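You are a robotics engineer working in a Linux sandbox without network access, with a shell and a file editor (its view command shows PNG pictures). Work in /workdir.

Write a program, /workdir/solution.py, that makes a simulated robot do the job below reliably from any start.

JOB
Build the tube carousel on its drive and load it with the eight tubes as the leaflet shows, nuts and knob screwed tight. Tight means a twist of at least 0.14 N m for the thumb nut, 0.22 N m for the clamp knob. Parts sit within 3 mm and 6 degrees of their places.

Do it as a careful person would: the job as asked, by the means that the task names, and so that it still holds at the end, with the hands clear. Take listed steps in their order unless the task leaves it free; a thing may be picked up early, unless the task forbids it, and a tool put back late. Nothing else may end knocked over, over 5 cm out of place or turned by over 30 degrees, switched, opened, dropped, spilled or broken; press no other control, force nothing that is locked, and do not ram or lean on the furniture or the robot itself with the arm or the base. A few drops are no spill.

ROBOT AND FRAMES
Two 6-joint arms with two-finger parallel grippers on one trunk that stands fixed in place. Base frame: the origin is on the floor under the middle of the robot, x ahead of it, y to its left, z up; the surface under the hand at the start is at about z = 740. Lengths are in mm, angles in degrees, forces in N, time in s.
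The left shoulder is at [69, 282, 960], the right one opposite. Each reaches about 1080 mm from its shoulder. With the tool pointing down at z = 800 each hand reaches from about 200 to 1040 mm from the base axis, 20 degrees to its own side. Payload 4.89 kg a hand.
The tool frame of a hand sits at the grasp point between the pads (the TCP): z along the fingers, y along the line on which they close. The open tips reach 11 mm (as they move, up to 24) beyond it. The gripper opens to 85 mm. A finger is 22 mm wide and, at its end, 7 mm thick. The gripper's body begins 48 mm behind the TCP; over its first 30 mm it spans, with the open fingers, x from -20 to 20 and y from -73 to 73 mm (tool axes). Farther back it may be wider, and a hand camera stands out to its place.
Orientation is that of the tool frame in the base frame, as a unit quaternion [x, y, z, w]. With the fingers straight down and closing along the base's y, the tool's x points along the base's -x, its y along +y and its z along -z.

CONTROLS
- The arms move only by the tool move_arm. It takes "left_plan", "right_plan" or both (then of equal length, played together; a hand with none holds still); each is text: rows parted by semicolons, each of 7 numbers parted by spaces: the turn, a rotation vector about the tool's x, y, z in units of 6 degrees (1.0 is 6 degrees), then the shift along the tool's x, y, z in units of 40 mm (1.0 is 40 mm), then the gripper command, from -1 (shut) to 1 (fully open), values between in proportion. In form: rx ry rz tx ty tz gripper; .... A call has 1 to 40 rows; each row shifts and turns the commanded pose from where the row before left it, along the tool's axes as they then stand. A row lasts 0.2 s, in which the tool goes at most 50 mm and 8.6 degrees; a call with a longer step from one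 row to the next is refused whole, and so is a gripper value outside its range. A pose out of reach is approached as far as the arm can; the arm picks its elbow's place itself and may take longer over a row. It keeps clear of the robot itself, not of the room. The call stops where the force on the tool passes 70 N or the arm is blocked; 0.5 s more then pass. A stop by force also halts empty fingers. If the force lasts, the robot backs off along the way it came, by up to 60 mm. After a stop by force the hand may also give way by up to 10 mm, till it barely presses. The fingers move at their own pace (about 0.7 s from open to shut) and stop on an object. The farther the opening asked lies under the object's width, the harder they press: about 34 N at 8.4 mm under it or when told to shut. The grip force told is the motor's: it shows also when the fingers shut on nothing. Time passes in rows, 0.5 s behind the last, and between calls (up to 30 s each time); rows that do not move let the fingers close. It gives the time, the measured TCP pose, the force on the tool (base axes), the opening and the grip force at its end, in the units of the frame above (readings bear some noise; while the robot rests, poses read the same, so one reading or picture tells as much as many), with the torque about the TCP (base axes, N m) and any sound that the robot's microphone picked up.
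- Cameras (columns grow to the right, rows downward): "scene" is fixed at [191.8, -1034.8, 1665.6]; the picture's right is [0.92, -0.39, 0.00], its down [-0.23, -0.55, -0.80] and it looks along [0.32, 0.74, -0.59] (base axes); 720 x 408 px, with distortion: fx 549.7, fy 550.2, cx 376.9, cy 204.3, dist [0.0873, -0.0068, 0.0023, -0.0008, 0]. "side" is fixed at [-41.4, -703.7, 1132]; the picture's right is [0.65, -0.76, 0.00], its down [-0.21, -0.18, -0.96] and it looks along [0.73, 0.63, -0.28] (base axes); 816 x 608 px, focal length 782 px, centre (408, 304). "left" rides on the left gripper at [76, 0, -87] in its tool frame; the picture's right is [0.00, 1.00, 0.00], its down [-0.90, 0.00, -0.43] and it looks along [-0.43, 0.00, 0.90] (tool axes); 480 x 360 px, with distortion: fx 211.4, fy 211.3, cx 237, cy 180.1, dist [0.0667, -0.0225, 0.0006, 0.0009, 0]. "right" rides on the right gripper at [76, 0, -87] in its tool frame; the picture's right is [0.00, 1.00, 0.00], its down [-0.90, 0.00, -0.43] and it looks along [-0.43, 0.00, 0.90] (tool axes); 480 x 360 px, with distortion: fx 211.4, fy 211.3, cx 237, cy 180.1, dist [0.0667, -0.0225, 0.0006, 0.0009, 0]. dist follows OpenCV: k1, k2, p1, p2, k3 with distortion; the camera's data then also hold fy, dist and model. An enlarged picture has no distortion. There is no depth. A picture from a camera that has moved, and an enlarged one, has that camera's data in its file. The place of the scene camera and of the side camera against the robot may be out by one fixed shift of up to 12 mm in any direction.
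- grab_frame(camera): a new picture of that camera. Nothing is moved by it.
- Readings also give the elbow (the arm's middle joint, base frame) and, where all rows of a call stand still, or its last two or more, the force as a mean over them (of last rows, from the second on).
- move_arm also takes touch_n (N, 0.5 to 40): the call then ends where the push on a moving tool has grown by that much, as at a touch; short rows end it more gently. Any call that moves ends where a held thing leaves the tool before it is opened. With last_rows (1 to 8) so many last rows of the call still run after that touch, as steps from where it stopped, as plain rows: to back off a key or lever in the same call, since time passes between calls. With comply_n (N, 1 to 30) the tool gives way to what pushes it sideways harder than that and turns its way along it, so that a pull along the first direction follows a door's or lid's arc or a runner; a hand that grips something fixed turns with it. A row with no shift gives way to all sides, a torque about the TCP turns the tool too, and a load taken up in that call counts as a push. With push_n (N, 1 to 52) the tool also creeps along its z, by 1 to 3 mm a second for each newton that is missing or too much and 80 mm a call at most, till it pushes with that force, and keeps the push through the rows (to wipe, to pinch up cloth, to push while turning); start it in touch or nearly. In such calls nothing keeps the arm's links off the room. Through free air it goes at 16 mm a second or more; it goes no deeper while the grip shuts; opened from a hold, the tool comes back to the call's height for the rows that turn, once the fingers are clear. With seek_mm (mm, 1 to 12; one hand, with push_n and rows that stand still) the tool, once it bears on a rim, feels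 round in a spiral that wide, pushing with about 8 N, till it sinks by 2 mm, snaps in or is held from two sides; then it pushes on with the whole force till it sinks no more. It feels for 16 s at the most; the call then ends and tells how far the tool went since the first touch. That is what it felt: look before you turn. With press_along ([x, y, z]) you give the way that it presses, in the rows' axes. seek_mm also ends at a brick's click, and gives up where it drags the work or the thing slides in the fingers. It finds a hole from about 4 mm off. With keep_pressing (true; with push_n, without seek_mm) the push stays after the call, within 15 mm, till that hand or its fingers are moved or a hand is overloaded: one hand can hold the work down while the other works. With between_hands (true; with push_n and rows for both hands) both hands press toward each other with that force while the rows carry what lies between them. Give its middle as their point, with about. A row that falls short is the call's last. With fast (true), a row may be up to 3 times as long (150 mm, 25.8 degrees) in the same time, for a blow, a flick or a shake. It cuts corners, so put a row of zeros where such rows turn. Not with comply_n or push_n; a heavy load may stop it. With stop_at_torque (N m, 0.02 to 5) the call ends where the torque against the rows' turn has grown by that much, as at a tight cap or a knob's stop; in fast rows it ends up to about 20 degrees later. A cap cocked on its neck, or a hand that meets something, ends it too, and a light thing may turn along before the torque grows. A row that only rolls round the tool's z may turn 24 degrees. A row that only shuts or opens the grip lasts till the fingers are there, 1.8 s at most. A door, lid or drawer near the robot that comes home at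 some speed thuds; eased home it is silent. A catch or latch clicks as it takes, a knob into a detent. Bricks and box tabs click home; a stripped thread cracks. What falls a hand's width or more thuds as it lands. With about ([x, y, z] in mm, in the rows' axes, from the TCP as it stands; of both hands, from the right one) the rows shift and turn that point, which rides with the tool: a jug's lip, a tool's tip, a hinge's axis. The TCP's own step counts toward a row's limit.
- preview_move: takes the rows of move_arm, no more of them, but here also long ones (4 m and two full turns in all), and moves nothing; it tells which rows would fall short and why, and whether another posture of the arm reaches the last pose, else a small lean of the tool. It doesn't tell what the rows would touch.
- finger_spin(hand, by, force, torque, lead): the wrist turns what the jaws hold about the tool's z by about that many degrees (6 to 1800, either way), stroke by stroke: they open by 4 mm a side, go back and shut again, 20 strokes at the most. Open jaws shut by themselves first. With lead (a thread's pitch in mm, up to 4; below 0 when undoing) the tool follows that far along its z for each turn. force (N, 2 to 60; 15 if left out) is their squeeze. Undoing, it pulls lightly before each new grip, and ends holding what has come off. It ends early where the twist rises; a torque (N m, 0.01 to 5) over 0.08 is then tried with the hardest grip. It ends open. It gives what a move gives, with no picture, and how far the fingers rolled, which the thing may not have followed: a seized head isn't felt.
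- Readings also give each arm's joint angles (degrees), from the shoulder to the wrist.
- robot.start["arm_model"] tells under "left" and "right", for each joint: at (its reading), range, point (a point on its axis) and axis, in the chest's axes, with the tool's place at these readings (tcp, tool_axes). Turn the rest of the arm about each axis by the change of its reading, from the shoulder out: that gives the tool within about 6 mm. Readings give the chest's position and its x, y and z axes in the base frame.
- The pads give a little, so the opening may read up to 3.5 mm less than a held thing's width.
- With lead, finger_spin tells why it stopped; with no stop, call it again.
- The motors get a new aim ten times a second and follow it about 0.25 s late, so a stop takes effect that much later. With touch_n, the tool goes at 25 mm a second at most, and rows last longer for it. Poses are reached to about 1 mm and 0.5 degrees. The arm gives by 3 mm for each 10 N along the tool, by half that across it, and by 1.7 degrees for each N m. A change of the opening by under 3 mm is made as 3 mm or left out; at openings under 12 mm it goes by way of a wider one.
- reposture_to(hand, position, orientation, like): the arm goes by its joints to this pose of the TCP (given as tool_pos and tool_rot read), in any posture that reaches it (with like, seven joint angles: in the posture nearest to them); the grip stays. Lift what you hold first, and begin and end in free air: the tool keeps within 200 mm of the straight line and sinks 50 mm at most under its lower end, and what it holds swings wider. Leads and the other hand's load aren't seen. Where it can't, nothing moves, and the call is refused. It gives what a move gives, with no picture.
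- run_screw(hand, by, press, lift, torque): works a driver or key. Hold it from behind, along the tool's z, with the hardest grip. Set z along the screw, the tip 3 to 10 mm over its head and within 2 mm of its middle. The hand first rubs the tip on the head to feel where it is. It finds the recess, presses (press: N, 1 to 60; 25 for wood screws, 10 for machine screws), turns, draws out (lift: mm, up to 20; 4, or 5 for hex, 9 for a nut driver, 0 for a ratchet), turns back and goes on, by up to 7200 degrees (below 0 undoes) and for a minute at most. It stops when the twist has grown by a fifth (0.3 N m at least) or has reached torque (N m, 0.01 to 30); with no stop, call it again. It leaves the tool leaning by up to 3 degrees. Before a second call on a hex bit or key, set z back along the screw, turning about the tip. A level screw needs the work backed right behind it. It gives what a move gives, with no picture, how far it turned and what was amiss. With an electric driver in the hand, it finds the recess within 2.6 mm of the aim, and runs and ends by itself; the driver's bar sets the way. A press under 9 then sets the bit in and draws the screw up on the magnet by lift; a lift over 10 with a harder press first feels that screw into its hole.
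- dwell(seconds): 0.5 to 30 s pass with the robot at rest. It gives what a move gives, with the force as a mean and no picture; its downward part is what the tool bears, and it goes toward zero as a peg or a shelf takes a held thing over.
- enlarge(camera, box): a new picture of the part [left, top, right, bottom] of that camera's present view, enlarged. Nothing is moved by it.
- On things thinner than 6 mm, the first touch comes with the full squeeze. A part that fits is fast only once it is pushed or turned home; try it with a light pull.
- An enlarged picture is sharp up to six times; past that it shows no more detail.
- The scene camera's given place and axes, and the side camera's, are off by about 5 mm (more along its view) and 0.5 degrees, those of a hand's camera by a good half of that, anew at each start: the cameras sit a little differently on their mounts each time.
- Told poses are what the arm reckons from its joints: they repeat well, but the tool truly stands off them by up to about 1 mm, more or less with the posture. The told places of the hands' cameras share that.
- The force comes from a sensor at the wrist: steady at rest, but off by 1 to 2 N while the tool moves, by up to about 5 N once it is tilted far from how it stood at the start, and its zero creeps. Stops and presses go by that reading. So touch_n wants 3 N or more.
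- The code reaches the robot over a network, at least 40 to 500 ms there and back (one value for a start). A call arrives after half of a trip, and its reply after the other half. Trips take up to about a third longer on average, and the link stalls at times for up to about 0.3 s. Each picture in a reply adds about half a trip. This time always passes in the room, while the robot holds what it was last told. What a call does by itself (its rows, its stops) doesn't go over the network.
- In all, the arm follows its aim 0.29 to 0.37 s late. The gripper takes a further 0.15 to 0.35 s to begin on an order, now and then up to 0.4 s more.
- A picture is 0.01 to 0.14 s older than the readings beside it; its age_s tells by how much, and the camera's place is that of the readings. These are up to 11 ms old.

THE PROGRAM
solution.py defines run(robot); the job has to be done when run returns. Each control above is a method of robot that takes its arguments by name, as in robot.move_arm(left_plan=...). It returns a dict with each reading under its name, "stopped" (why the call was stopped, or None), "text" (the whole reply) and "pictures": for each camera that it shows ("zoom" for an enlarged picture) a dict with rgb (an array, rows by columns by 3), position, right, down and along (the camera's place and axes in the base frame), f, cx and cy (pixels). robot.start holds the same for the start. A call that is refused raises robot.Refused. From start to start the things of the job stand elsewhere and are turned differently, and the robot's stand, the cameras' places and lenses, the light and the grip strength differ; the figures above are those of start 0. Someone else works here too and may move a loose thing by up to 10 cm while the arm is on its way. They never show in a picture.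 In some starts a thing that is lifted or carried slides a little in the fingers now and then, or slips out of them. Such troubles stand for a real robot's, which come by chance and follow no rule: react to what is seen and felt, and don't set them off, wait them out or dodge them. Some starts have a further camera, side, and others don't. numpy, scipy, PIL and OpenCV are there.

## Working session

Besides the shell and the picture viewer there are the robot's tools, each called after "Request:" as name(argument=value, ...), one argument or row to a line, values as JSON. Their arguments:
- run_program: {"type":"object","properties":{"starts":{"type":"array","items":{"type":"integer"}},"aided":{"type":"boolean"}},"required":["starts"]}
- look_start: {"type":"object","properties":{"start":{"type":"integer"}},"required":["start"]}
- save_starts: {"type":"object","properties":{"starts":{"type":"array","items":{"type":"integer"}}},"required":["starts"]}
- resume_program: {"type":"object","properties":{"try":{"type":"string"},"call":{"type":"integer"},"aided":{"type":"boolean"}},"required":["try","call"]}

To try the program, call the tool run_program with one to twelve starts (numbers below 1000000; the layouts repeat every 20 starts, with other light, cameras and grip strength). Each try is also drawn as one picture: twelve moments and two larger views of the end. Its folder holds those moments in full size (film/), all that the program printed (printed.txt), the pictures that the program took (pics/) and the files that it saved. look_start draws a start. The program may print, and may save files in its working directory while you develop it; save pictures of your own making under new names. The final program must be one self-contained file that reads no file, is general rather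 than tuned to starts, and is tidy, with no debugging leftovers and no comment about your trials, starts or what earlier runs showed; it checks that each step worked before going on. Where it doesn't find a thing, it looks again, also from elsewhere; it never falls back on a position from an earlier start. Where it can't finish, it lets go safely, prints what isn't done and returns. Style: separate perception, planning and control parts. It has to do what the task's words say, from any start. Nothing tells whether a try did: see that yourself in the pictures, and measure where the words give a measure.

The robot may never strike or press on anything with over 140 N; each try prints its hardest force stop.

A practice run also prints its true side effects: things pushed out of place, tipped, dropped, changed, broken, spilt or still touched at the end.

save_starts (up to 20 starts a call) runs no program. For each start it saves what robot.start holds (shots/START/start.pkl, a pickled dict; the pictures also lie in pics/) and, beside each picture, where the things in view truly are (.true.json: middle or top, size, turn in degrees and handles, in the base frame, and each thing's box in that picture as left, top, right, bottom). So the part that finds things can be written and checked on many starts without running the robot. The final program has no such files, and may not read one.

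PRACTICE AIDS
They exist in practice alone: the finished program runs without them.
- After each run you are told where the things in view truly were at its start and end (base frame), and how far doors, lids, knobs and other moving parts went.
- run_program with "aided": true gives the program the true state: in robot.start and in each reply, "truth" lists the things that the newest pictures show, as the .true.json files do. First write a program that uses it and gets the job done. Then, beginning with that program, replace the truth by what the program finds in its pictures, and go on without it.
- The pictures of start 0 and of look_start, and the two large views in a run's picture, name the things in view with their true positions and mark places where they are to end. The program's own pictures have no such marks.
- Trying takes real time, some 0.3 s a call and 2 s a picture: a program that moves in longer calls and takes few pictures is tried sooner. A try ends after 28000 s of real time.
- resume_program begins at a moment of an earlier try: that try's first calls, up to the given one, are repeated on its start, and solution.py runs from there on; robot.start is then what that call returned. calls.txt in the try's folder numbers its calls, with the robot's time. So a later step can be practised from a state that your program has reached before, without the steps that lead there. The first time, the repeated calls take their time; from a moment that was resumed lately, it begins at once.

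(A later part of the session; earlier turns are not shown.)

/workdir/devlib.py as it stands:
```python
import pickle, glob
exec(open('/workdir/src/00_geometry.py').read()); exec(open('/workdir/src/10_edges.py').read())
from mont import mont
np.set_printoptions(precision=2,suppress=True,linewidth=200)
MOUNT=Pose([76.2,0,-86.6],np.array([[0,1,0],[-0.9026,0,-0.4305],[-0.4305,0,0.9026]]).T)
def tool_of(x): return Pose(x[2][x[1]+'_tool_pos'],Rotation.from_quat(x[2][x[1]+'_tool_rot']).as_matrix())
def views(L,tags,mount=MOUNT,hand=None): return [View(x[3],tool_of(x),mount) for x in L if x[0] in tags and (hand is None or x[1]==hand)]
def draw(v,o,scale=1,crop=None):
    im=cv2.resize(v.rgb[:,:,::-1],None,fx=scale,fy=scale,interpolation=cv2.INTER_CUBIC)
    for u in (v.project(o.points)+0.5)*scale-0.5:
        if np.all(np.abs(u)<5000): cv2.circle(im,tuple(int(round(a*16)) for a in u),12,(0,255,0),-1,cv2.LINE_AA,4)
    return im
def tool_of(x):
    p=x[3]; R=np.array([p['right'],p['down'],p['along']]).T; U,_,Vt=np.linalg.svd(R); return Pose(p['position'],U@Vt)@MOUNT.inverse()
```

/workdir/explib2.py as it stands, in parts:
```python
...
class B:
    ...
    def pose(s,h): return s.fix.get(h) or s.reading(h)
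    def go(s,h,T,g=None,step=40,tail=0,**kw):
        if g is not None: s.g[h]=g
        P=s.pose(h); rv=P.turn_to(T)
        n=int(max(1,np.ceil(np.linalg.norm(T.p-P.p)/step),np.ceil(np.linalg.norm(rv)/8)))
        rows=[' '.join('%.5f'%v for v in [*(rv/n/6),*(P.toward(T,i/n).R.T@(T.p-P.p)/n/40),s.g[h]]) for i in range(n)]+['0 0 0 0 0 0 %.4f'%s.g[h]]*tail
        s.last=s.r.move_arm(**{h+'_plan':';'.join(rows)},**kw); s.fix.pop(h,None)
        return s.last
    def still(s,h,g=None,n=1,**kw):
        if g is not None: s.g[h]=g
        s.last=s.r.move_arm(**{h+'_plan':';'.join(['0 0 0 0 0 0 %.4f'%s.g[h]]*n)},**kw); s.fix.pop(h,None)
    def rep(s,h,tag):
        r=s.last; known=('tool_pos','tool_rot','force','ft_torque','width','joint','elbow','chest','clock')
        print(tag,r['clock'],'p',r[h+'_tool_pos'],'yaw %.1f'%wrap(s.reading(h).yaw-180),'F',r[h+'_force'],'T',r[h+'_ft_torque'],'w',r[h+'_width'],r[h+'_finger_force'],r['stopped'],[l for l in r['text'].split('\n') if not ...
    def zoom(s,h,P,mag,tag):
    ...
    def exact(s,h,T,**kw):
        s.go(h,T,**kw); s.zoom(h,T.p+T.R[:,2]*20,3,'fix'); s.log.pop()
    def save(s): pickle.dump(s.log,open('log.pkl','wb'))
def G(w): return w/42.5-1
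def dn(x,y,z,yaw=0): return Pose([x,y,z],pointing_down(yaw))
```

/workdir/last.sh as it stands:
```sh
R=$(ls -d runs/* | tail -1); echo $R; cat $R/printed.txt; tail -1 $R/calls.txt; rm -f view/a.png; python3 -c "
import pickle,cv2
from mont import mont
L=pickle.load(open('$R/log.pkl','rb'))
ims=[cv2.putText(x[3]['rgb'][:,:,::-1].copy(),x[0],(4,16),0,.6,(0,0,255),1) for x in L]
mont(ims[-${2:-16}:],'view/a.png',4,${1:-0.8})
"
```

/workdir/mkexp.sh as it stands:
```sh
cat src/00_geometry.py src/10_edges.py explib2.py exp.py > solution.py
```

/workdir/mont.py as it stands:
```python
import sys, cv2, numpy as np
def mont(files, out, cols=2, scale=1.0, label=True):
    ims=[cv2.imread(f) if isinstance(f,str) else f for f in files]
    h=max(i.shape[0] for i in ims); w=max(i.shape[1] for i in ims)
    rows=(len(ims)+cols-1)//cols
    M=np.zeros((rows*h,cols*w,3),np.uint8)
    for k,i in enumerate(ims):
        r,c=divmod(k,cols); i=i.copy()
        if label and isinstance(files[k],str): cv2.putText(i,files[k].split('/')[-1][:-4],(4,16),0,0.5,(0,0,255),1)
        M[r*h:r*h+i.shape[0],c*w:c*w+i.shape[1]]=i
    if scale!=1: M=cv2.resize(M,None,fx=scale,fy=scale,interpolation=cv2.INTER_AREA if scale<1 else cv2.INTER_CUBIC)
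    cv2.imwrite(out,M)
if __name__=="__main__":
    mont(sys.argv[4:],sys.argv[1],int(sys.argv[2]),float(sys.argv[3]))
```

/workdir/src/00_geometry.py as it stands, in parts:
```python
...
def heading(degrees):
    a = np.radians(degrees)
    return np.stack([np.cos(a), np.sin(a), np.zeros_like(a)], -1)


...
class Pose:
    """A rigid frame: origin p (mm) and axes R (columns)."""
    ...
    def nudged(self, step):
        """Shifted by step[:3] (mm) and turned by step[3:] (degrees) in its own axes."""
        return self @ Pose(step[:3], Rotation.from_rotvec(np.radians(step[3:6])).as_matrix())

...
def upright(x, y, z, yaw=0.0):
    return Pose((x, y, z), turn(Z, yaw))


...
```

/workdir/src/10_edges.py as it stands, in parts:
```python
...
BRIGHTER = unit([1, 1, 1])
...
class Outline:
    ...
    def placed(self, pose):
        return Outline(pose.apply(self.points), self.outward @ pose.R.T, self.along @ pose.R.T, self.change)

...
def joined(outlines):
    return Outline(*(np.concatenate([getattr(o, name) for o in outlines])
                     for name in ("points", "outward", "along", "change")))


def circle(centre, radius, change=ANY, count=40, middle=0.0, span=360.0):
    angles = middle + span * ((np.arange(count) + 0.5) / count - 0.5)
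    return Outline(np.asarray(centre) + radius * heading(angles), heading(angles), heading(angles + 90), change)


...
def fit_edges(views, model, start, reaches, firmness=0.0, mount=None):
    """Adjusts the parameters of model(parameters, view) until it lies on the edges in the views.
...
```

View /workdir/view/a.png

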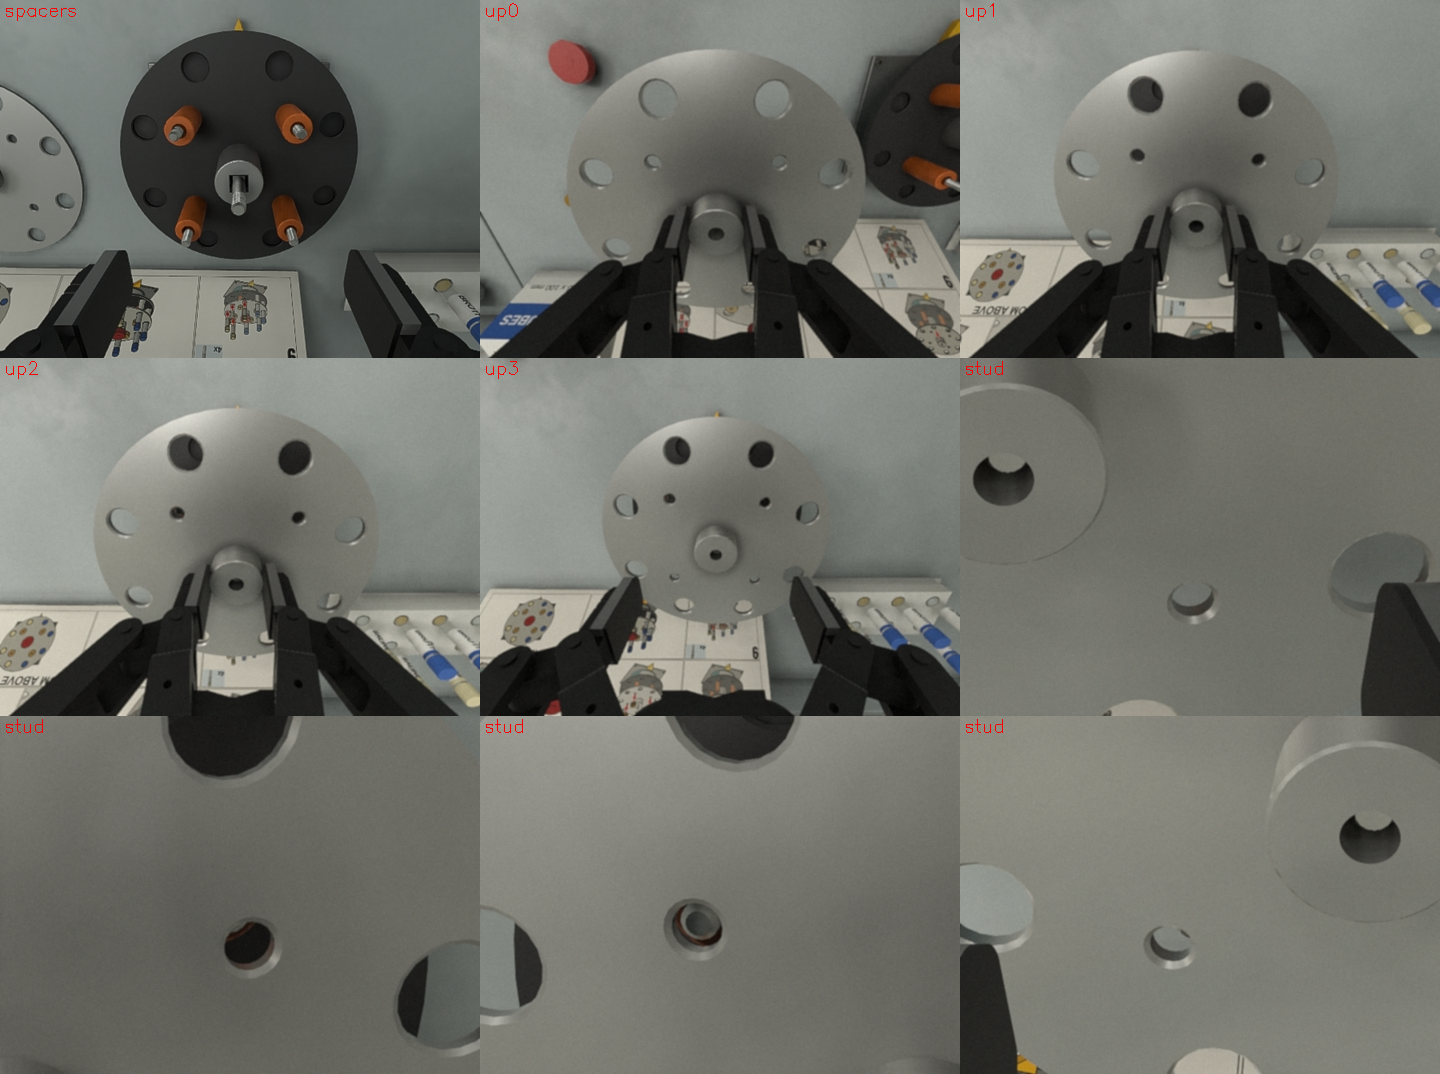

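```bash
cd /workdir && cat > t6.py <<'E'
exec(open('devlib.py').read())
CAL={'left':MOUNT.nudged([.66,-1.07,1.1,.16,.12,.18]),'right':MOUNT.nudged([1.49,-1.14,-1.,0.2,0.19,0.06])}
L=pickle.load(open('runs/008_start0/log.pkl','rb'))
def upper(p,v):
    o=joined([circle([0,0,4],90,count=90),circle([0,0,22],15.6),circle([0,0,22],4.5,BRIGHTER,16)]+[circle(74*heading(22.5+45*k)+4*Z,9.7,count=24) for k in range(8)]+[circle(50*heading(45+90*k)+4*Z,4.3,count=16) for k in range(4)])
    return o.placed(Pose(p[:3]).nudged([0,0,0,p[4],p[5],0])@upright(0,0,0,p[3]))
def lower(p,v):
    o=joined([circle([0,0,8],90,count=90),circle([0,0,48],15.6)]+[circle(74*heading(22.5+45*k)+8*Z,9.5,count=24) for k in range(8)]+[circle(50*heading(45+90*k)+48*Z,8.8,count=24) for k in range(4)])
    return o.placed(Pose(p[:3]).nudged([0,0,0,p[4],p[5],0])@upright(0,0,0,p[3]))
ims=[]
for tag,h,m,z in(('spacers','left',lower,788),('up1','right',upper,878),('up2','right',upper,863.5),('up3','right',upper,856)):
    V=views(L,[tag],CAL[h])
    p,q=fit_edges(V,m,[664.3,-9.7,z,0 if m is lower else -2,0,0],[4,3,2,1.5,1,1])
    print(tag,p,q,V[0].tool.p); ims.append(draw(V[0],m(p,V[0]),1.5))
mont(ims,'view/a.png',2)
E
python3 t6.py
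```

```text
spacers [664.18  -9.65 788.69   0.68   0.12  -0.29] 0.8014354066985646 [664.43  -9.56 931.13]
up1 [665.13 -10.75 873.51  -1.67   0.29  -4.88] 0.31592039800995025 [664.53 -10.35 908.12]
up2 [665.48 -10.52 857.74  -1.82  -0.53  -4.04] 0.2960199004975124 [664.83  -9.89 893.22]
up3 [665.17  -9.9  855.05  -2.65   0.37   1.16] 0.5696517412935324 [663.04  -9.5  929.43]
```

View /workdir/view/a.png

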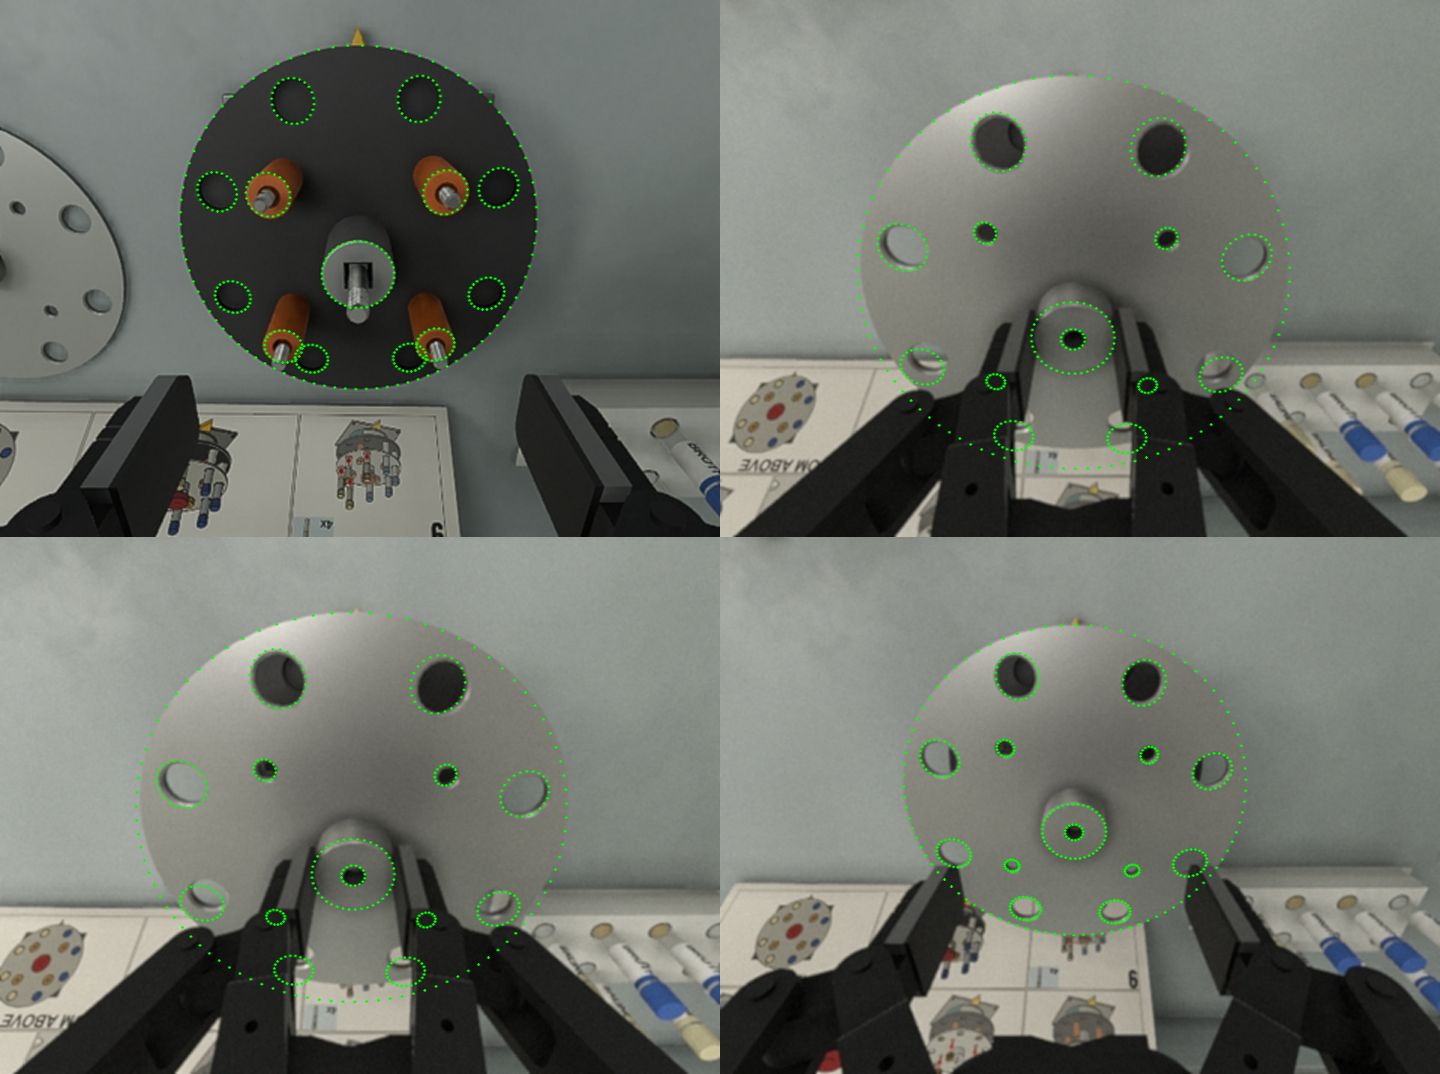

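```bash
cd /workdir && cat >> t6.py <<'E'
ims=[]
for tag in ('up0','up1','up2'):
    V=views(L,[tag],CAL['right']); t=V[0].tool.p
    for dz in (30,34,38,42):
        p,q=fit_edges(V,upper,[t[0],t[1],t[2]-dz,-2.5,0,0],[4,3,2,1.5,1,1],firmness=[0,0,0,0,3,3])
        print(tag,dz,p-[*t,0,0,0],q)
    ims.append(draw(V[0],upper(p,V[0]),1.5))
mont(ims,'view/a.png',2)
E
python3 t6.py; python3 -c "
import json
for t in json.load(open('shots/0/pics/000_scene.true.json'))['things'] if isinstance(json.load(open('shots/0/pics/000_scene.true.json')),dict) else json.load(open('shots/0/pics/000_scene.true.json')): print(t)
" | head -20
```

```text
spacers [664.18  -9.65 788.69   0.68   0.12  -0.29] 0.8014354066985646 [664.43  -9.56 931.13]
up1 [665.13 -10.75 873.51  -1.67   0.29  -4.88] 0.31592039800995025 [664.53 -10.35 908.12]
up2 [665.48 -10.52 857.74  -1.82  -0.53  -4.04] 0.2960199004975124 [664.83  -9.89 893.22]
up3 [665.17  -9.9  855.05  -2.65   0.37   1.16] 0.5696517412935324 [663.04  -9.5  929.43]
up0 30 [  1.3    0.19 -31.02   0.02   0.     0.16] 0.554726368159204
up0 34 [  1.3    0.19 -31.02   0.02   0.     0.17] 0.5597014925373134
up0 38 [  0.68  -0.27 -33.75  -1.42  -0.02   0.03] 0.25870646766169153
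up0 42 [  0.15  -0.47 -42.8   -3.71  -0.     0.01] 0.12935323383084577
up1 30 [  1.16   0.08 -37.92  -2.41  -0.03   0.12] 0.4552238805970149
up1 34 [  1.01  -0.07 -38.41  -1.5    0.05   0.14] 0.48009950248756217
up1 38 [  0.93  -0.12 -38.57  -1.38   0.02   0.09] 0.46766169154228854
up1 42 [  0.93  -0.14 -38.61  -1.37   0.01   0.08] 0.4601990049751244
up2 30 [  0.89   0.1  -37.89  -2.48  -0.02   0.11] 0.43532338308457713
up2 34 [  0.77  -0.25 -38.59  -1.4   -0.     0.06] 0.44029850746268656
up2 38 [  0.76  -0.24 -38.59  -1.38   0.01   0.07] 0.43532338308457713
up2 42 [  0.77  -0.27 -38.67  -1.42  -0.02   0.08] 0.44527363184079605
{'name': 'thrust ring', 'centre': [506.0, -94.0, 746.0], 'size': [44.0, 44.0, 12.0], 'yaw': -76.0, 'tilt': 0, 'foot_top_z': [740.0, 752.0], 'box': [339, 256, 357, 271]}
{'name': 'lower disc', 'centre': [642.0, 231.0, 772.0], 'size': [180.0, 180.0, 64.0], 'yaw': -94.0, 'tilt': 0, 'foot_top_z': [740.0, 804.0], 'box': [322, 157, 383, 202]}
{'name': 'upper disc', 'centre': [693.0, -253.0, 751.0], 'size': [180.0, 180.0, 22.0], 'yaw': -90.0, 'tilt': 0, 'foot_top_z': [740.0, 762.0], 'box': [409, 259, 487, 317]}
{'name': 'spacer', 'centre': [764.0, 434.0, 760.0], 'size': [18.0, 18.0, 40.0], 'yaw': 144.0, 'tilt': 0, 'foot_top_z': [740.0, 780.0]}
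{'name': 'spacer', 'centre': [946.0, 157.0, 760.0], 'size': [18.0, 18.0, 40.0], 'yaw': 164.0, 'tilt': 0, 'foot_top_z': [740.0, 780.0]}
{'name': 'spacer', 'centre': [712.0, 436.0, 760.0], 'size': [18.0, 18.0, 40.0], 'yaw': -96.0, 'tilt': 0, 'foot_top_z': [740.0, 780.0], 'box': [347, 134, 352, 147]}
{'name': 'spacer', 'centre': [931.0, 347.0, 760.0], 'size': [18.0, 18.0, 40.0], 'yaw': -76.0, 'tilt': 0, 'foot_top_z': [740.0, 780.0], 'box': [419, 133, 425, 142]}
{'name': 'cream-capped saline tube', 'centre': [805.0, 300.0, 794.0], 'size': [18.0, 18.0, 100.0], 'yaw': -90.0, 'tilt': 0, 'foot_top_z': [744.0, 844.0], 'box': [390, 130, 396, 153]}
{'name': 'cream-capped saline tube', 'centre': [853.0, 250.0, 794.0], 'size': [18.0, 18.0, 100.0], 'yaw': -90.0, 'tilt': 0, 'foot_top_z': [744.0, 844.0], 'box': [411, 134, 418, 156]}
{'name': 'blue-capped broth tube', 'centre': [805.0, 200.0, 794.0], 'size': [18.0, 18.0, 100.0], 'yaw': -90.0, 'tilt': 0, 'foot_top_z': [744.0, 844.0], 'box': [404, 146, 410, 169]}
{'name': 'blue-capped broth tube', 'centre': [853.0, 150.0, 794.0], 'size': [18.0, 18.0, 100.0], 'yaw': -90.0, 'tilt': 0, 'foot_top_z': [744.0, 844.0], 'box': [427, 150, 433, 174]}
{'name': 'blue-capped broth tube', 'centre': [805.0, 250.0, 794.0], 'size': [18.0, 18.0, 100.0], 'yaw': -90.0, 'tilt': 0, 'foot_top_z': [744.0, 844.0], 'box': [397, 138, 403, 161]}
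{'name': 'blue-capped broth tube', 'centre': [853.0, 300.0, 794.0], 'size': [18.0, 18.0, 100.0], 'yaw': -90.0, 'tilt': 0, 'foot_top_z': [744.0, 844.0], 'box': [405, 127, 410, 146]}
{'name': 'cream-capped saline tube', 'centre': [853.0, 200.0, 794.0], 'size': [18.0, 18.0, 100.0], 'yaw': -90.0, 'tilt': 0, 'foot_top_z': [744.0, 844.0], 'box': [418, 142, 425, 165]}
{'name': 'cream-capped saline tube', 'centre': [805.0, 150.0, 794.0], 'size': [18.0, 18.0, 100.0], 'yaw': -90.0, 'tilt': 0, 'foot_top_z': [744.0, 844.0], 'box': [411, 154, 418, 177]}
{'name': 'thumb nut', 'centre': [440.0, -33.0, 747.0], 'size': [22.0, 22.0, 14.0], 'yaw': 14.0, 'tilt': 0, 'foot_top_z': [740.0, 754.0], 'box': [310, 251, 319, 259]}
```

View /workdir/view/a.png

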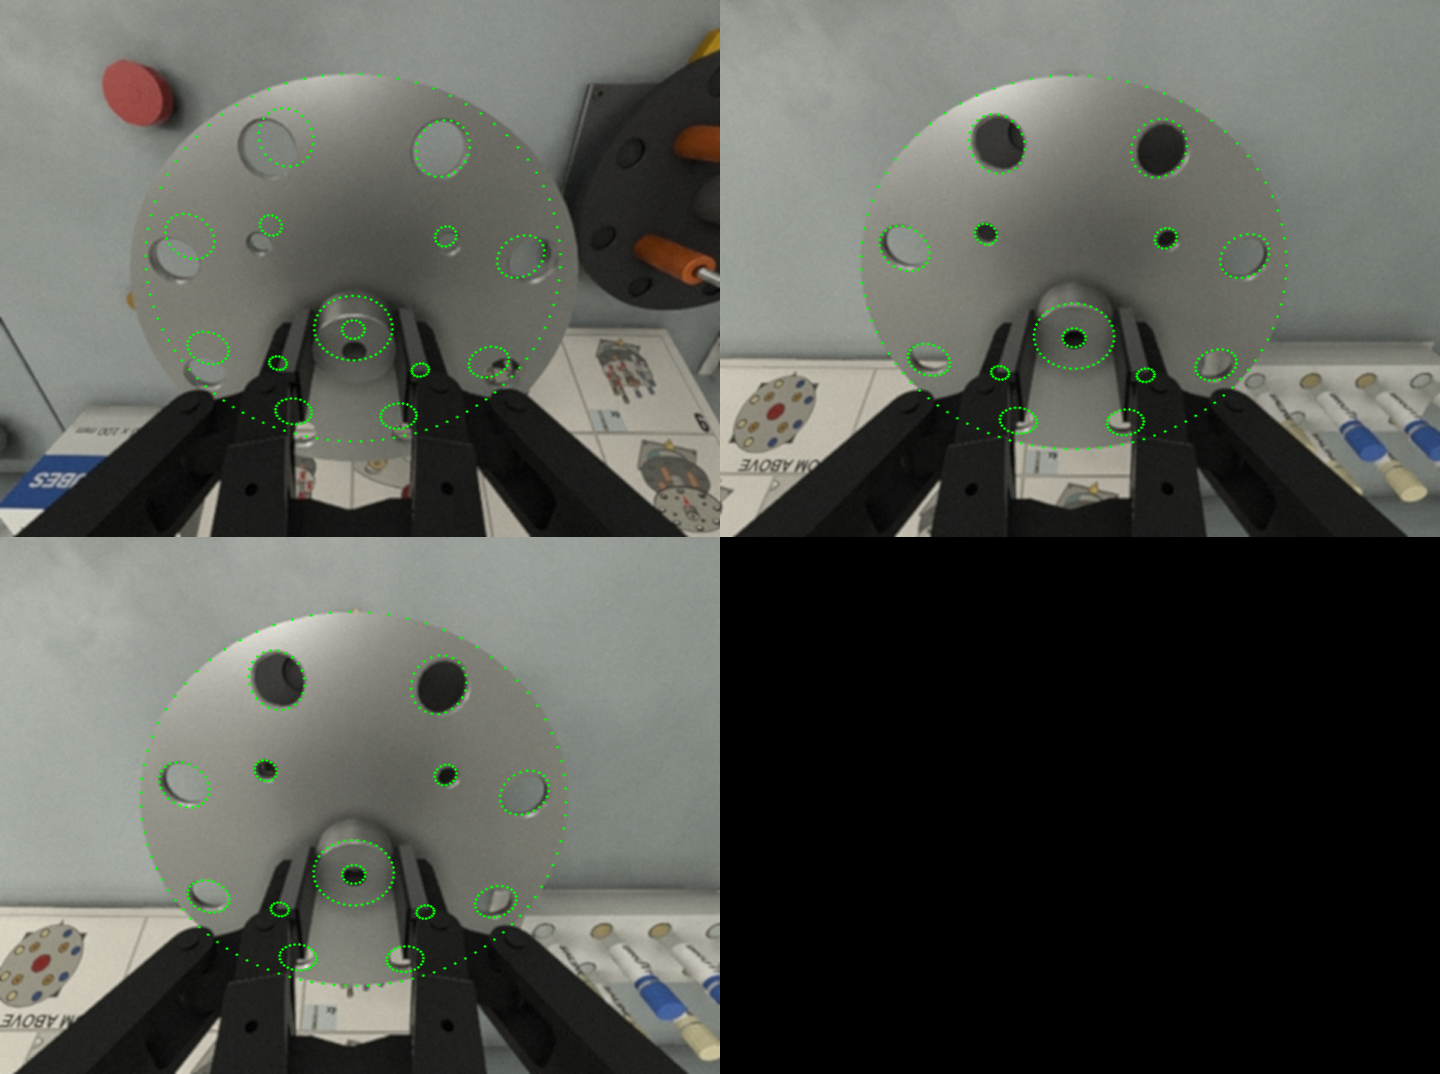

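```bash
cd /workdir
cat > exp.py <<'E'
def run(robot):
    b=B(robot); h='right'; D=np.array([664.2,-9.65,0])
    try:
        b.g[h]=-1
        b.exact(h,dn(D[0]-0.9,D[1]+0.1,908,2.6),tail=2); print(b.pose(h).p); b.zoom(h,[*D[:2],880],1,'up1')
        b.go(h,dn(D[0]-0.9,D[1]+0.1,865,2.6),touch_n=8); b.rep(h,'down'); b.zoom(h,[*D[:2],850],1,'up2')
        b.still(h,G(44)); b.go(h,dn(*D[:2],930),tail=2); b.still(h,1); b.zoom(h,[*D[:2],840],1,'up3')
        for k in range(4): b.zoom(h,D+50*heading(45+90*k)+Z*846,5,'stud')
        b.zoom(h,D+Z*865,5,'shaft')
        P=(440,-33)
        b.go(h,dn(*P,900),g=G(40)); b.exact(h,dn(*P,800),tail=2); b.zoom(h,[*P,750],3,'nut'); b.exact(h,dn(*P,766),tail=2); b.still(h,-1); b.rep(h,'grip')
        b.zoom(h,[*P,750],4,'nutheld')
        b.go(h,dn(*P,900)); S=D+50*heading(135.7)
        b.exact(h,dn(*S[:2],900),tail=2); b.exact(h,dn(*S[:2],886),tail=2); print(b.pose(h).p-S); b.zoom(h,[*S[:2],862],4,'nutover')
        b.go(h,dn(*S[:2],860),touch_n=5); b.rep(h,'down'); b.zoom(h,[*S[:2],855],4,'nutdown')
    finally: b.save()
E
sh mkexp.sh
```

```text
(no output)
```

Request:
resume_program(
  try="runs/008_start0",
  call=132,
)

```text
start 0: the program ran to its end; ended at 182 s after 30 calls; force stops 0; side effects: tc nut0 is still touched; picture: runs/009_start0/film.png
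truly, at the start (base frame, mm): thrust ring middle [506.0, -94.0, 746.0], turned -76.0 degrees; lower disc middle [642.0, 231.0, 772.0], turned -94.0 degrees; upper disc middle [693.0, -253.0, 751.0], turned -90.0 degrees; spacer middle [764.0, 434.0, 760.0], turned 144.0 degrees; spacer middle [946.0, 157.0, 760.0], turned 164.0 degrees; spacer middle [712.0, 436.0, 760.0], turned -96.0 degrees; spacer middle [931.0, 347.0, 760.0], turned -76.0 degrees; cream-capped saline tube middle [805.0, 300.0, 794.0], turned -90.0 degrees; cream-capped saline tube middle [853.0, 250.0, 794.0], turned -90.0 degrees; blue-capped broth tube middle [805.0, 200.0, 794.0], turned -90.0 degrees; blue-capped broth tube middle [853.0, 150.0, 794.0], turned -90.0 degrees; blue-capped broth tube middle [805.0, 250.0, 794.0], turned -90.0 degrees; blue-capped broth tube middle [853.0, 300.0, 794.0], turned -90.0 degrees; cream-capped saline tube middle [853.0, 200.0, 794.0], turned -90.0 degrees; cream-capped saline tube middle [805.0, 150.0, 794.0], turned -90.0 degrees; thumb nut middle [440.0, -33.0, 747.0], turned 14.0 degrees
truly, at the end (base frame, mm): thrust ring middle [664.0, -10.0, 782.0], turned -70.0 degrees; lower disc middle [664.0, -10.0, 820.0], turned -90.0 degrees; upper disc middle [664.0, -10.0, 847.0], turned -90.0 degrees; spacer middle [700.0, -45.0, 816.0], turned 146.0 degrees; spacer middle [629.0, -46.0, 816.0], turned 160.0 degrees; spacer middle [698.0, 25.0, 816.0], turned -96.0 degrees; spacer middle [628.0, 25.0, 816.0], turned -76.0 degrees; cream-capped saline tube middle [805.0, 300.0, 794.0], turned -90.0 degrees; cream-capped saline tube middle [853.0, 250.0, 794.0], turned -90.0 degrees; blue-capped broth tube middle [805.0, 200.0, 794.0], turned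 -90.0 degrees; blue-capped broth tube middle [853.0, 150.0, 794.0], turned -90.0 degrees; blue-capped broth tube middle [805.0, 250.0, 794.0], turned -90.0 degrees; blue-capped broth tube middle [853.0, 300.0, 794.0], turned -90.0 degrees; cream-capped saline tube middle [853.0, 200.0, 794.0], turned -90.0 degrees; cream-capped saline tube middle [805.0, 150.0, 794.0], turned -90.0 degrees; thumb nut middle [628.0, 25.0, 853.0], turned 21.0 degrees
[662.1   -9.18 907.17]
down 162.1 p [663.5, -9.7, 886.7] yaw 2.5 F [0.4, 0.3, -1.6] T [-0.06, 0.04, 0.01] w 32.0 33.6 stopped in row 2 (right hand): the force on the tool changed by as much as was asked; the commanded pose now lies on the row's line, as far along as the tool got ["stopped in row 2 (right hand): the force on the tool changed by as much as was asked; the commanded pose now lies on the row's line, as far along as the tool got"]
grip 174.4 p [440.8, -33.5, 766.0] yaw -0.5 F [-0.3, 0.2, 0.1] T [-0.05, -0.04, 0.0] w 21.2 34.1 None []
[ -0.16  -0.52 886.85]
down 181.4 p [629.2, 25.3, 871.5] yaw 0.0 F [-0.3, -0.3, 1.5] T [0.03, -0.04, -0.01] w 20.4 34.3 stopped in row 1 (right hand): the force on the tool changed by as much as was asked; the commanded pose now lies on the row's line, as far along as the tool got ["stopped in row 1 (right hand): the force on the tool changed by as much as was asked; the commanded pose now lies on the row's line, as far along as the tool got"]
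```

```bash
cd /workdir && sh last.sh 0.75 >/dev/null; sed -i "s/print(tag,r\['clock'\]/print(tag,r['clock']/; s/,r\['stopped'\],\[l for/,[l[:400] for/" explib2.py; grep -n "def rep" -A2 explib2.py; ls runs/009_start0; tail -4 runs/009_start0/calls.txt
```

```text
22:    def rep(s,h,tag):
23-        r=s.last; known=('tool_pos','tool_rot','force','ft_torque','width','joint','elbow','chest','clock')
24-        print(tag,r['clock'],'p',r[h+'_tool_pos'],'yaw %.1f'%wrap(s.reading(h).yaw-180),'F',r[h+'_force'],'T',r[h+'_ft_torque'],'w',r[h+'_width'],r[h+'_finger_force'],[l[:400] for l in r['text'].split('\n') if not any(k in l.split(':')[0] for k in known)])
calls.txt
film
film.png
log.pkl
pics
printed.txt
solution.py
159 179.7 s enlarge
160 179.8 s enlarge
161 181.4 s move_arm
162 181.7 s enlarge
```

View /workdir/view/a.png

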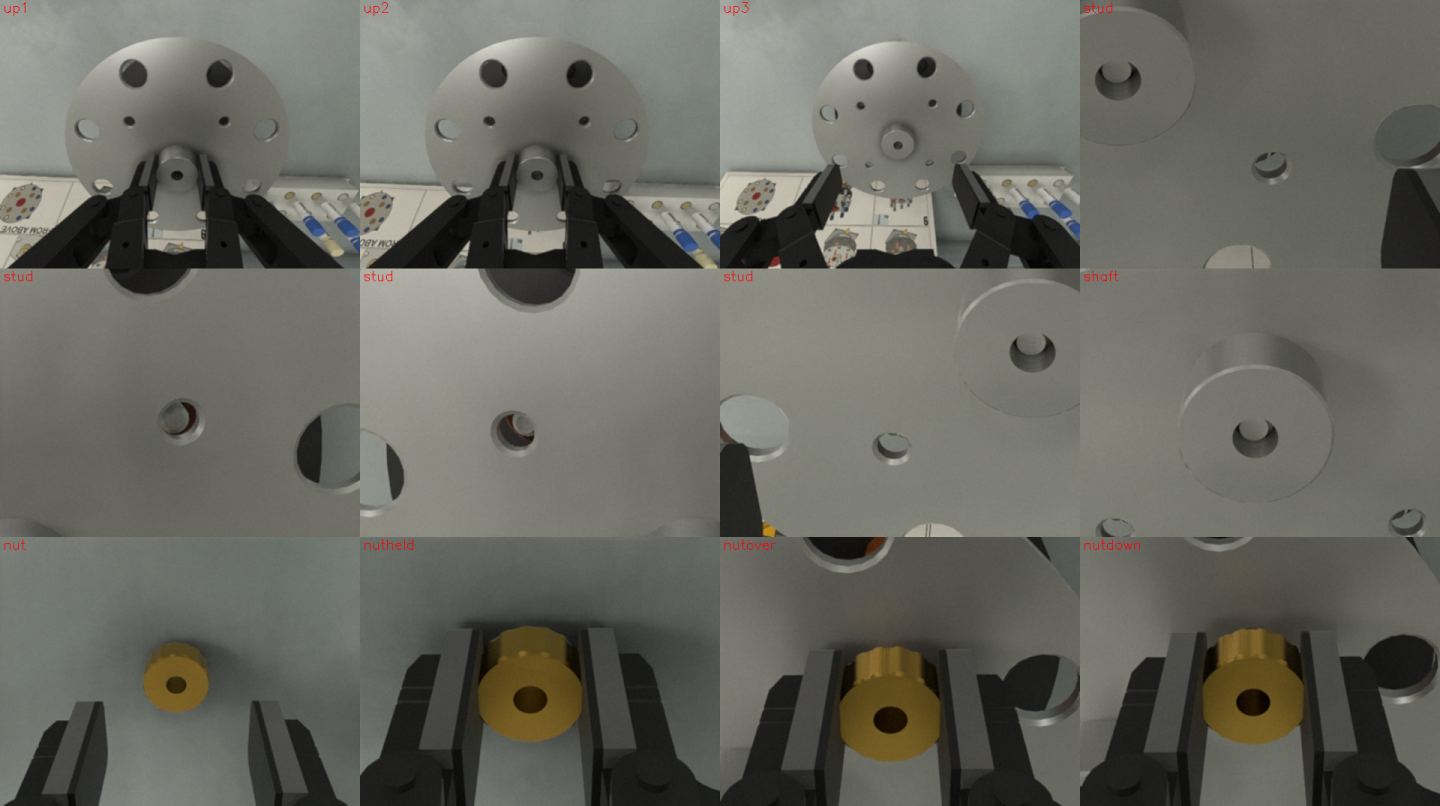

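```bash
cd /workdir && cat > t6.py <<'E'
exec(open('devlib.py').read())
CAL={'left':MOUNT.nudged([.66,-1.07,1.1,.16,.12,.18]),'right':MOUNT.nudged([1.49,-1.14,-1.,0.2,0.19,0.06])}
L=pickle.load(open('runs/009_start0/log.pkl','rb'))
def upper(p,v):
    o=joined([circle([0,0,4],90,count=90),circle([0,0,22],15.6),circle([0,0,22],4.5,BRIGHTER,16)]+[circle(74*heading(22.5+45*k)+4*Z,9.7,count=24) for k in range(8)]+[circle(50*heading(45+90*k)+4*Z,4.3,count=16) for k in range(4)])
    return o.placed(Pose(p[:3]).nudged([0,0,0,p[4],p[5],0])@upright(0,0,0,p[3]))
for x in L: print(x[0],tool_of(x).p,x[2]['clock'])
ims=[]
for tags in (['up1'],['up2'],['up3'],['stud','shaft']):
    V=views(L,tags,CAL['right']); t=V[0].tool.p
    best=None
    for z in ((t[2]-38,t[2]-34,t[2]-30) if tags[0] in('up1','up2') else (836,840,844,848,852,856)):
        p,q=fit_edges(V,upper,[664.2,-9.7,z,0.5,0,0],[4,3,2,1.5,1,1],firmness=[0,0,0,0,.3,.3])
        if best is None or q>best[1]: best=p,q
    p,q=best; print(tags,p,q,t)
    ims.append(draw(V[0],upper(p,V[0]),1.2))
mont(ims,'view/a.png',2)
E
python3 t6.py
```

```text
up1 [662.11  -9.2  907.07] 160.0
up2 [662.58  -9.31 886.24] 162.1
up3 [663.56  -9.62 929.65] 167.1
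stud [663.66  -9.63 929.65] 167.1
stud [663.66  -9.63 929.65] 167.1
stud [663.66  -9.62 929.65] 167.1
stud [663.56  -9.62 929.65] 167.1
shaft [663.56  -9.62 929.65] 167.1
nut [439.58 -32.14 799.51] 171.3
nutheld [439.9  -33.19 765.91] 174.4
nutover [628.25  24.75 886.84] 179.6
nutdown [628.35  25.49 871.23] 181.4
['up1'] [663.49  -9.03 875.9    2.45  -0.04   0.4 ] 0.5621890547263682 [662.11  -9.2  907.07]
['up2'] [663.94  -9.22 855.06   2.24  -0.04   0.18] 0.4975124378109453 [662.58  -9.31 886.24]
['up3'] [663.75  -9.13 854.94   1.97  -0.11   0.15] 0.5621890547263682 [663.56  -9.62 929.65]
['stud', 'shaft'] [662.38  -9.32 857.19   2.46   0.1    0.34] 0.13930348258706468 [663.66  -9.63 929.65]
```

View /workdir/runs/009_start0/film.png

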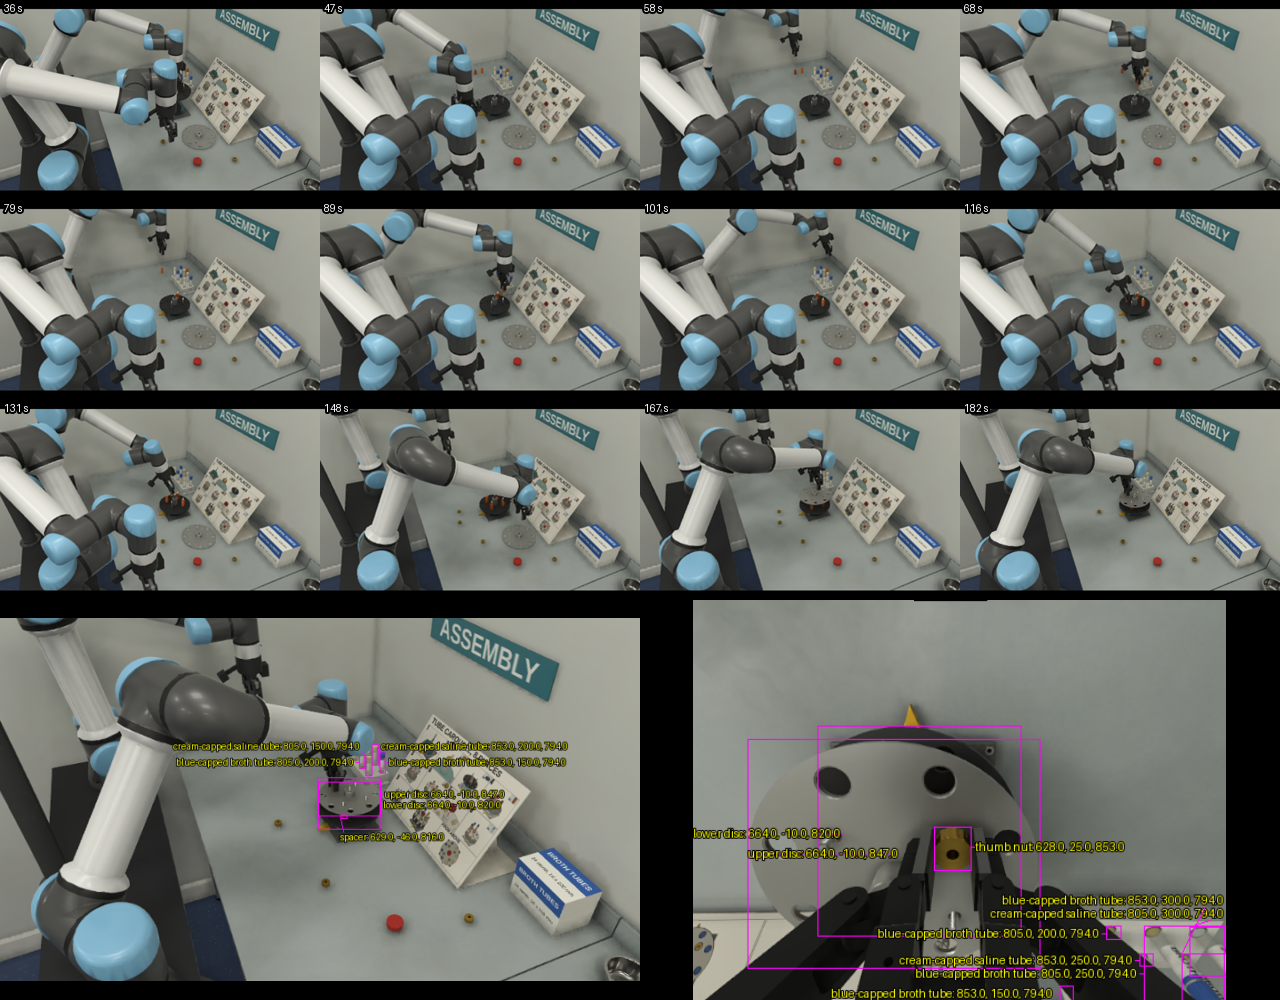

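```bash
cd /workdir && cat > exp.py <<'E'
def run(robot):
    b=B(robot); h='right'; D=np.array([664.2,-9.65,0]); S=D+50*heading(135.7)
    try:
        b.g[h]=-1
        for i in range(4):
            b.last=robot.finger_spin(hand=h,by=720,lead=1,torque=0.2); b.rep(h,'spin'); b.fix.clear()
            b.zoom(h,[*S[:2],850],4,'spin')
        print(b.last['text'])
    finally: b.save()
E
sh mkexp.sh
```

```text
(no output)
```

Request:
resume_program(
  try="runs/009_start0",
  call=162,
)

```text
start 0: the program ran to its end; ended at 351 s after 8 calls; force stops 0; side effects: none; picture: runs/010_start0/film.png
truly, at the start (base frame, mm): thrust ring middle [506.0, -94.0, 746.0], turned -76.0 degrees; lower disc middle [642.0, 231.0, 772.0], turned -94.0 degrees; upper disc middle [693.0, -253.0, 751.0], turned -90.0 degrees; spacer middle [764.0, 434.0, 760.0], turned 144.0 degrees; spacer middle [946.0, 157.0, 760.0], turned 164.0 degrees; spacer middle [712.0, 436.0, 760.0], turned -96.0 degrees; spacer middle [931.0, 347.0, 760.0], turned -76.0 degrees; cream-capped saline tube middle [805.0, 300.0, 794.0], turned -90.0 degrees; cream-capped saline tube middle [853.0, 250.0, 794.0], turned -90.0 degrees; blue-capped broth tube middle [805.0, 200.0, 794.0], turned -90.0 degrees; blue-capped broth tube middle [853.0, 150.0, 794.0], turned -90.0 degrees; blue-capped broth tube middle [805.0, 250.0, 794.0], turned -90.0 degrees; blue-capped broth tube middle [853.0, 300.0, 794.0], turned -90.0 degrees; cream-capped saline tube middle [853.0, 200.0, 794.0], turned -90.0 degrees; cream-capped saline tube middle [805.0, 150.0, 794.0], turned -90.0 degrees; thumb nut middle [440.0, -33.0, 747.0], turned 14.0 degrees
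truly, at the end (base frame, mm): lower disc middle [664.0, -10.0, 820.0], turned -91.0 degrees; upper disc middle [664.0, -9.0, 847.0], turned -91.0 degrees; spacer middle [699.0, -46.0, 816.0], turned 145.0 degrees; spacer middle [629.0, -45.0, 816.0], turned 158.0 degrees; spacer middle [700.0, 25.0, 816.0], turned -97.0 degrees; spacer middle [630.0, 26.0, 816.0], turned -77.0 degrees; cream-capped saline tube middle [805.0, 300.0, 794.0], turned -90.0 degrees; cream-capped saline tube middle [853.0, 250.0, 794.0], turned -90.0 degrees; blue-capped broth tube middle [805.0, 200.0, 794.0], turned -90.0 degrees; blue-capped broth tube middle [853.0, 150.0, 794.0], turned -90.0 degrees; blue-capped broth tube middle [805.0, 250.0, 794.0], turned -90.0 degrees; blue-capped broth tube middle [853.0, 300.0, 794.0], turned -90.0 degrees; cream-capped saline tube middle [853.0, 200.0, 794.0], turned -90.0 degrees; cream-capped saline tube middle [805.0, 150.0, 794.0], turned -90.0 degrees; thumb nut middle [630.0, 26.0, 847.0], turned -1.0 degrees; thumb nut middle [465.0, 59.0, 747.0], turned 41.0 degrees
spin 232.7 p [629.8, 26.5, 870.1] yaw 0.5 F [0.1, 0.0, -0.7] T [-0.02, 0.03, -0.01] w 31.2 0.0 ['fingers rolled: 720.0', 'strokes: 6']
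spin 284.9 p [630.0, 26.7, 868.5] yaw 0.8 F [0.1, 0.8, -0.5] T [-0.13, 0.02, -0.01] w 31.6 0.1 ['fingers rolled: 720.0', 'strokes: 6']
spin 337.6 p [630.4, 27.4, 867.1] yaw 0.6 F [-0.8, 0.4, -0.3] T [-0.07, -0.12, 0.01] w 31.6 0.1 ['fingers rolled: 720.0', 'strokes: 6']
spin 351.4 p [629.6, 27.8, 867.2] yaw -22.7 F [-0.6, 0.2, 0.1] T [-0.04, -0.09, -0.01] w 31.6 0.0 ['fingers rolled: 8.0', 'strokes: 2', 'stopped: the twist at the wrist rose to the torque asked for']
clock: 351.4
left_tool_pos: [500.7, 350.5, 998.7]
left_tool_rot: [0.001, 1.0, -0.001, -0.001]
left_force: [0.5, 0.6, 0.0]
left_mean force: [0.25, 0.27, -0.34]
left_ft_torque: [-0.07, 0.05, 0.01]
left_width: 85.2
left_finger_force: 0.0
left_joint angles: [-8.6, -5.3, 0.0, 116.6, 111.2, 89.9, -8.6]
left_elbow: [22.1, 406.7, 1383.1]
right_tool_pos: [629.6, 27.8, 867.2]
right_tool_rot: [0.197, 0.98, -0.009, 0.005]
right_force: [-0.6, 0.2, 0.1]
right_mean force: [-1.21, -0.4, 0.13]
right_ft_torque: [-0.04, -0.09, -0.01]
right_width: 31.6
right_finger_force: 0.0
right_joint angles: [27.9, 38.8, 0.0, 78.7, 117.3, 91.2, 50.6]
right_elbow: [291.9, -289.0, 1291.1]
chest position: [-0.1, -0.0, 959.9]
chest axes: [[1.0, 0.0, 0.0], [0.0, 1.0, 0.0], [0.0, 0.0, 1.0]]
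fingers rolled: 8.0
strokes: 2
stopped: the twist at the wrist rose to the torque asked for
```

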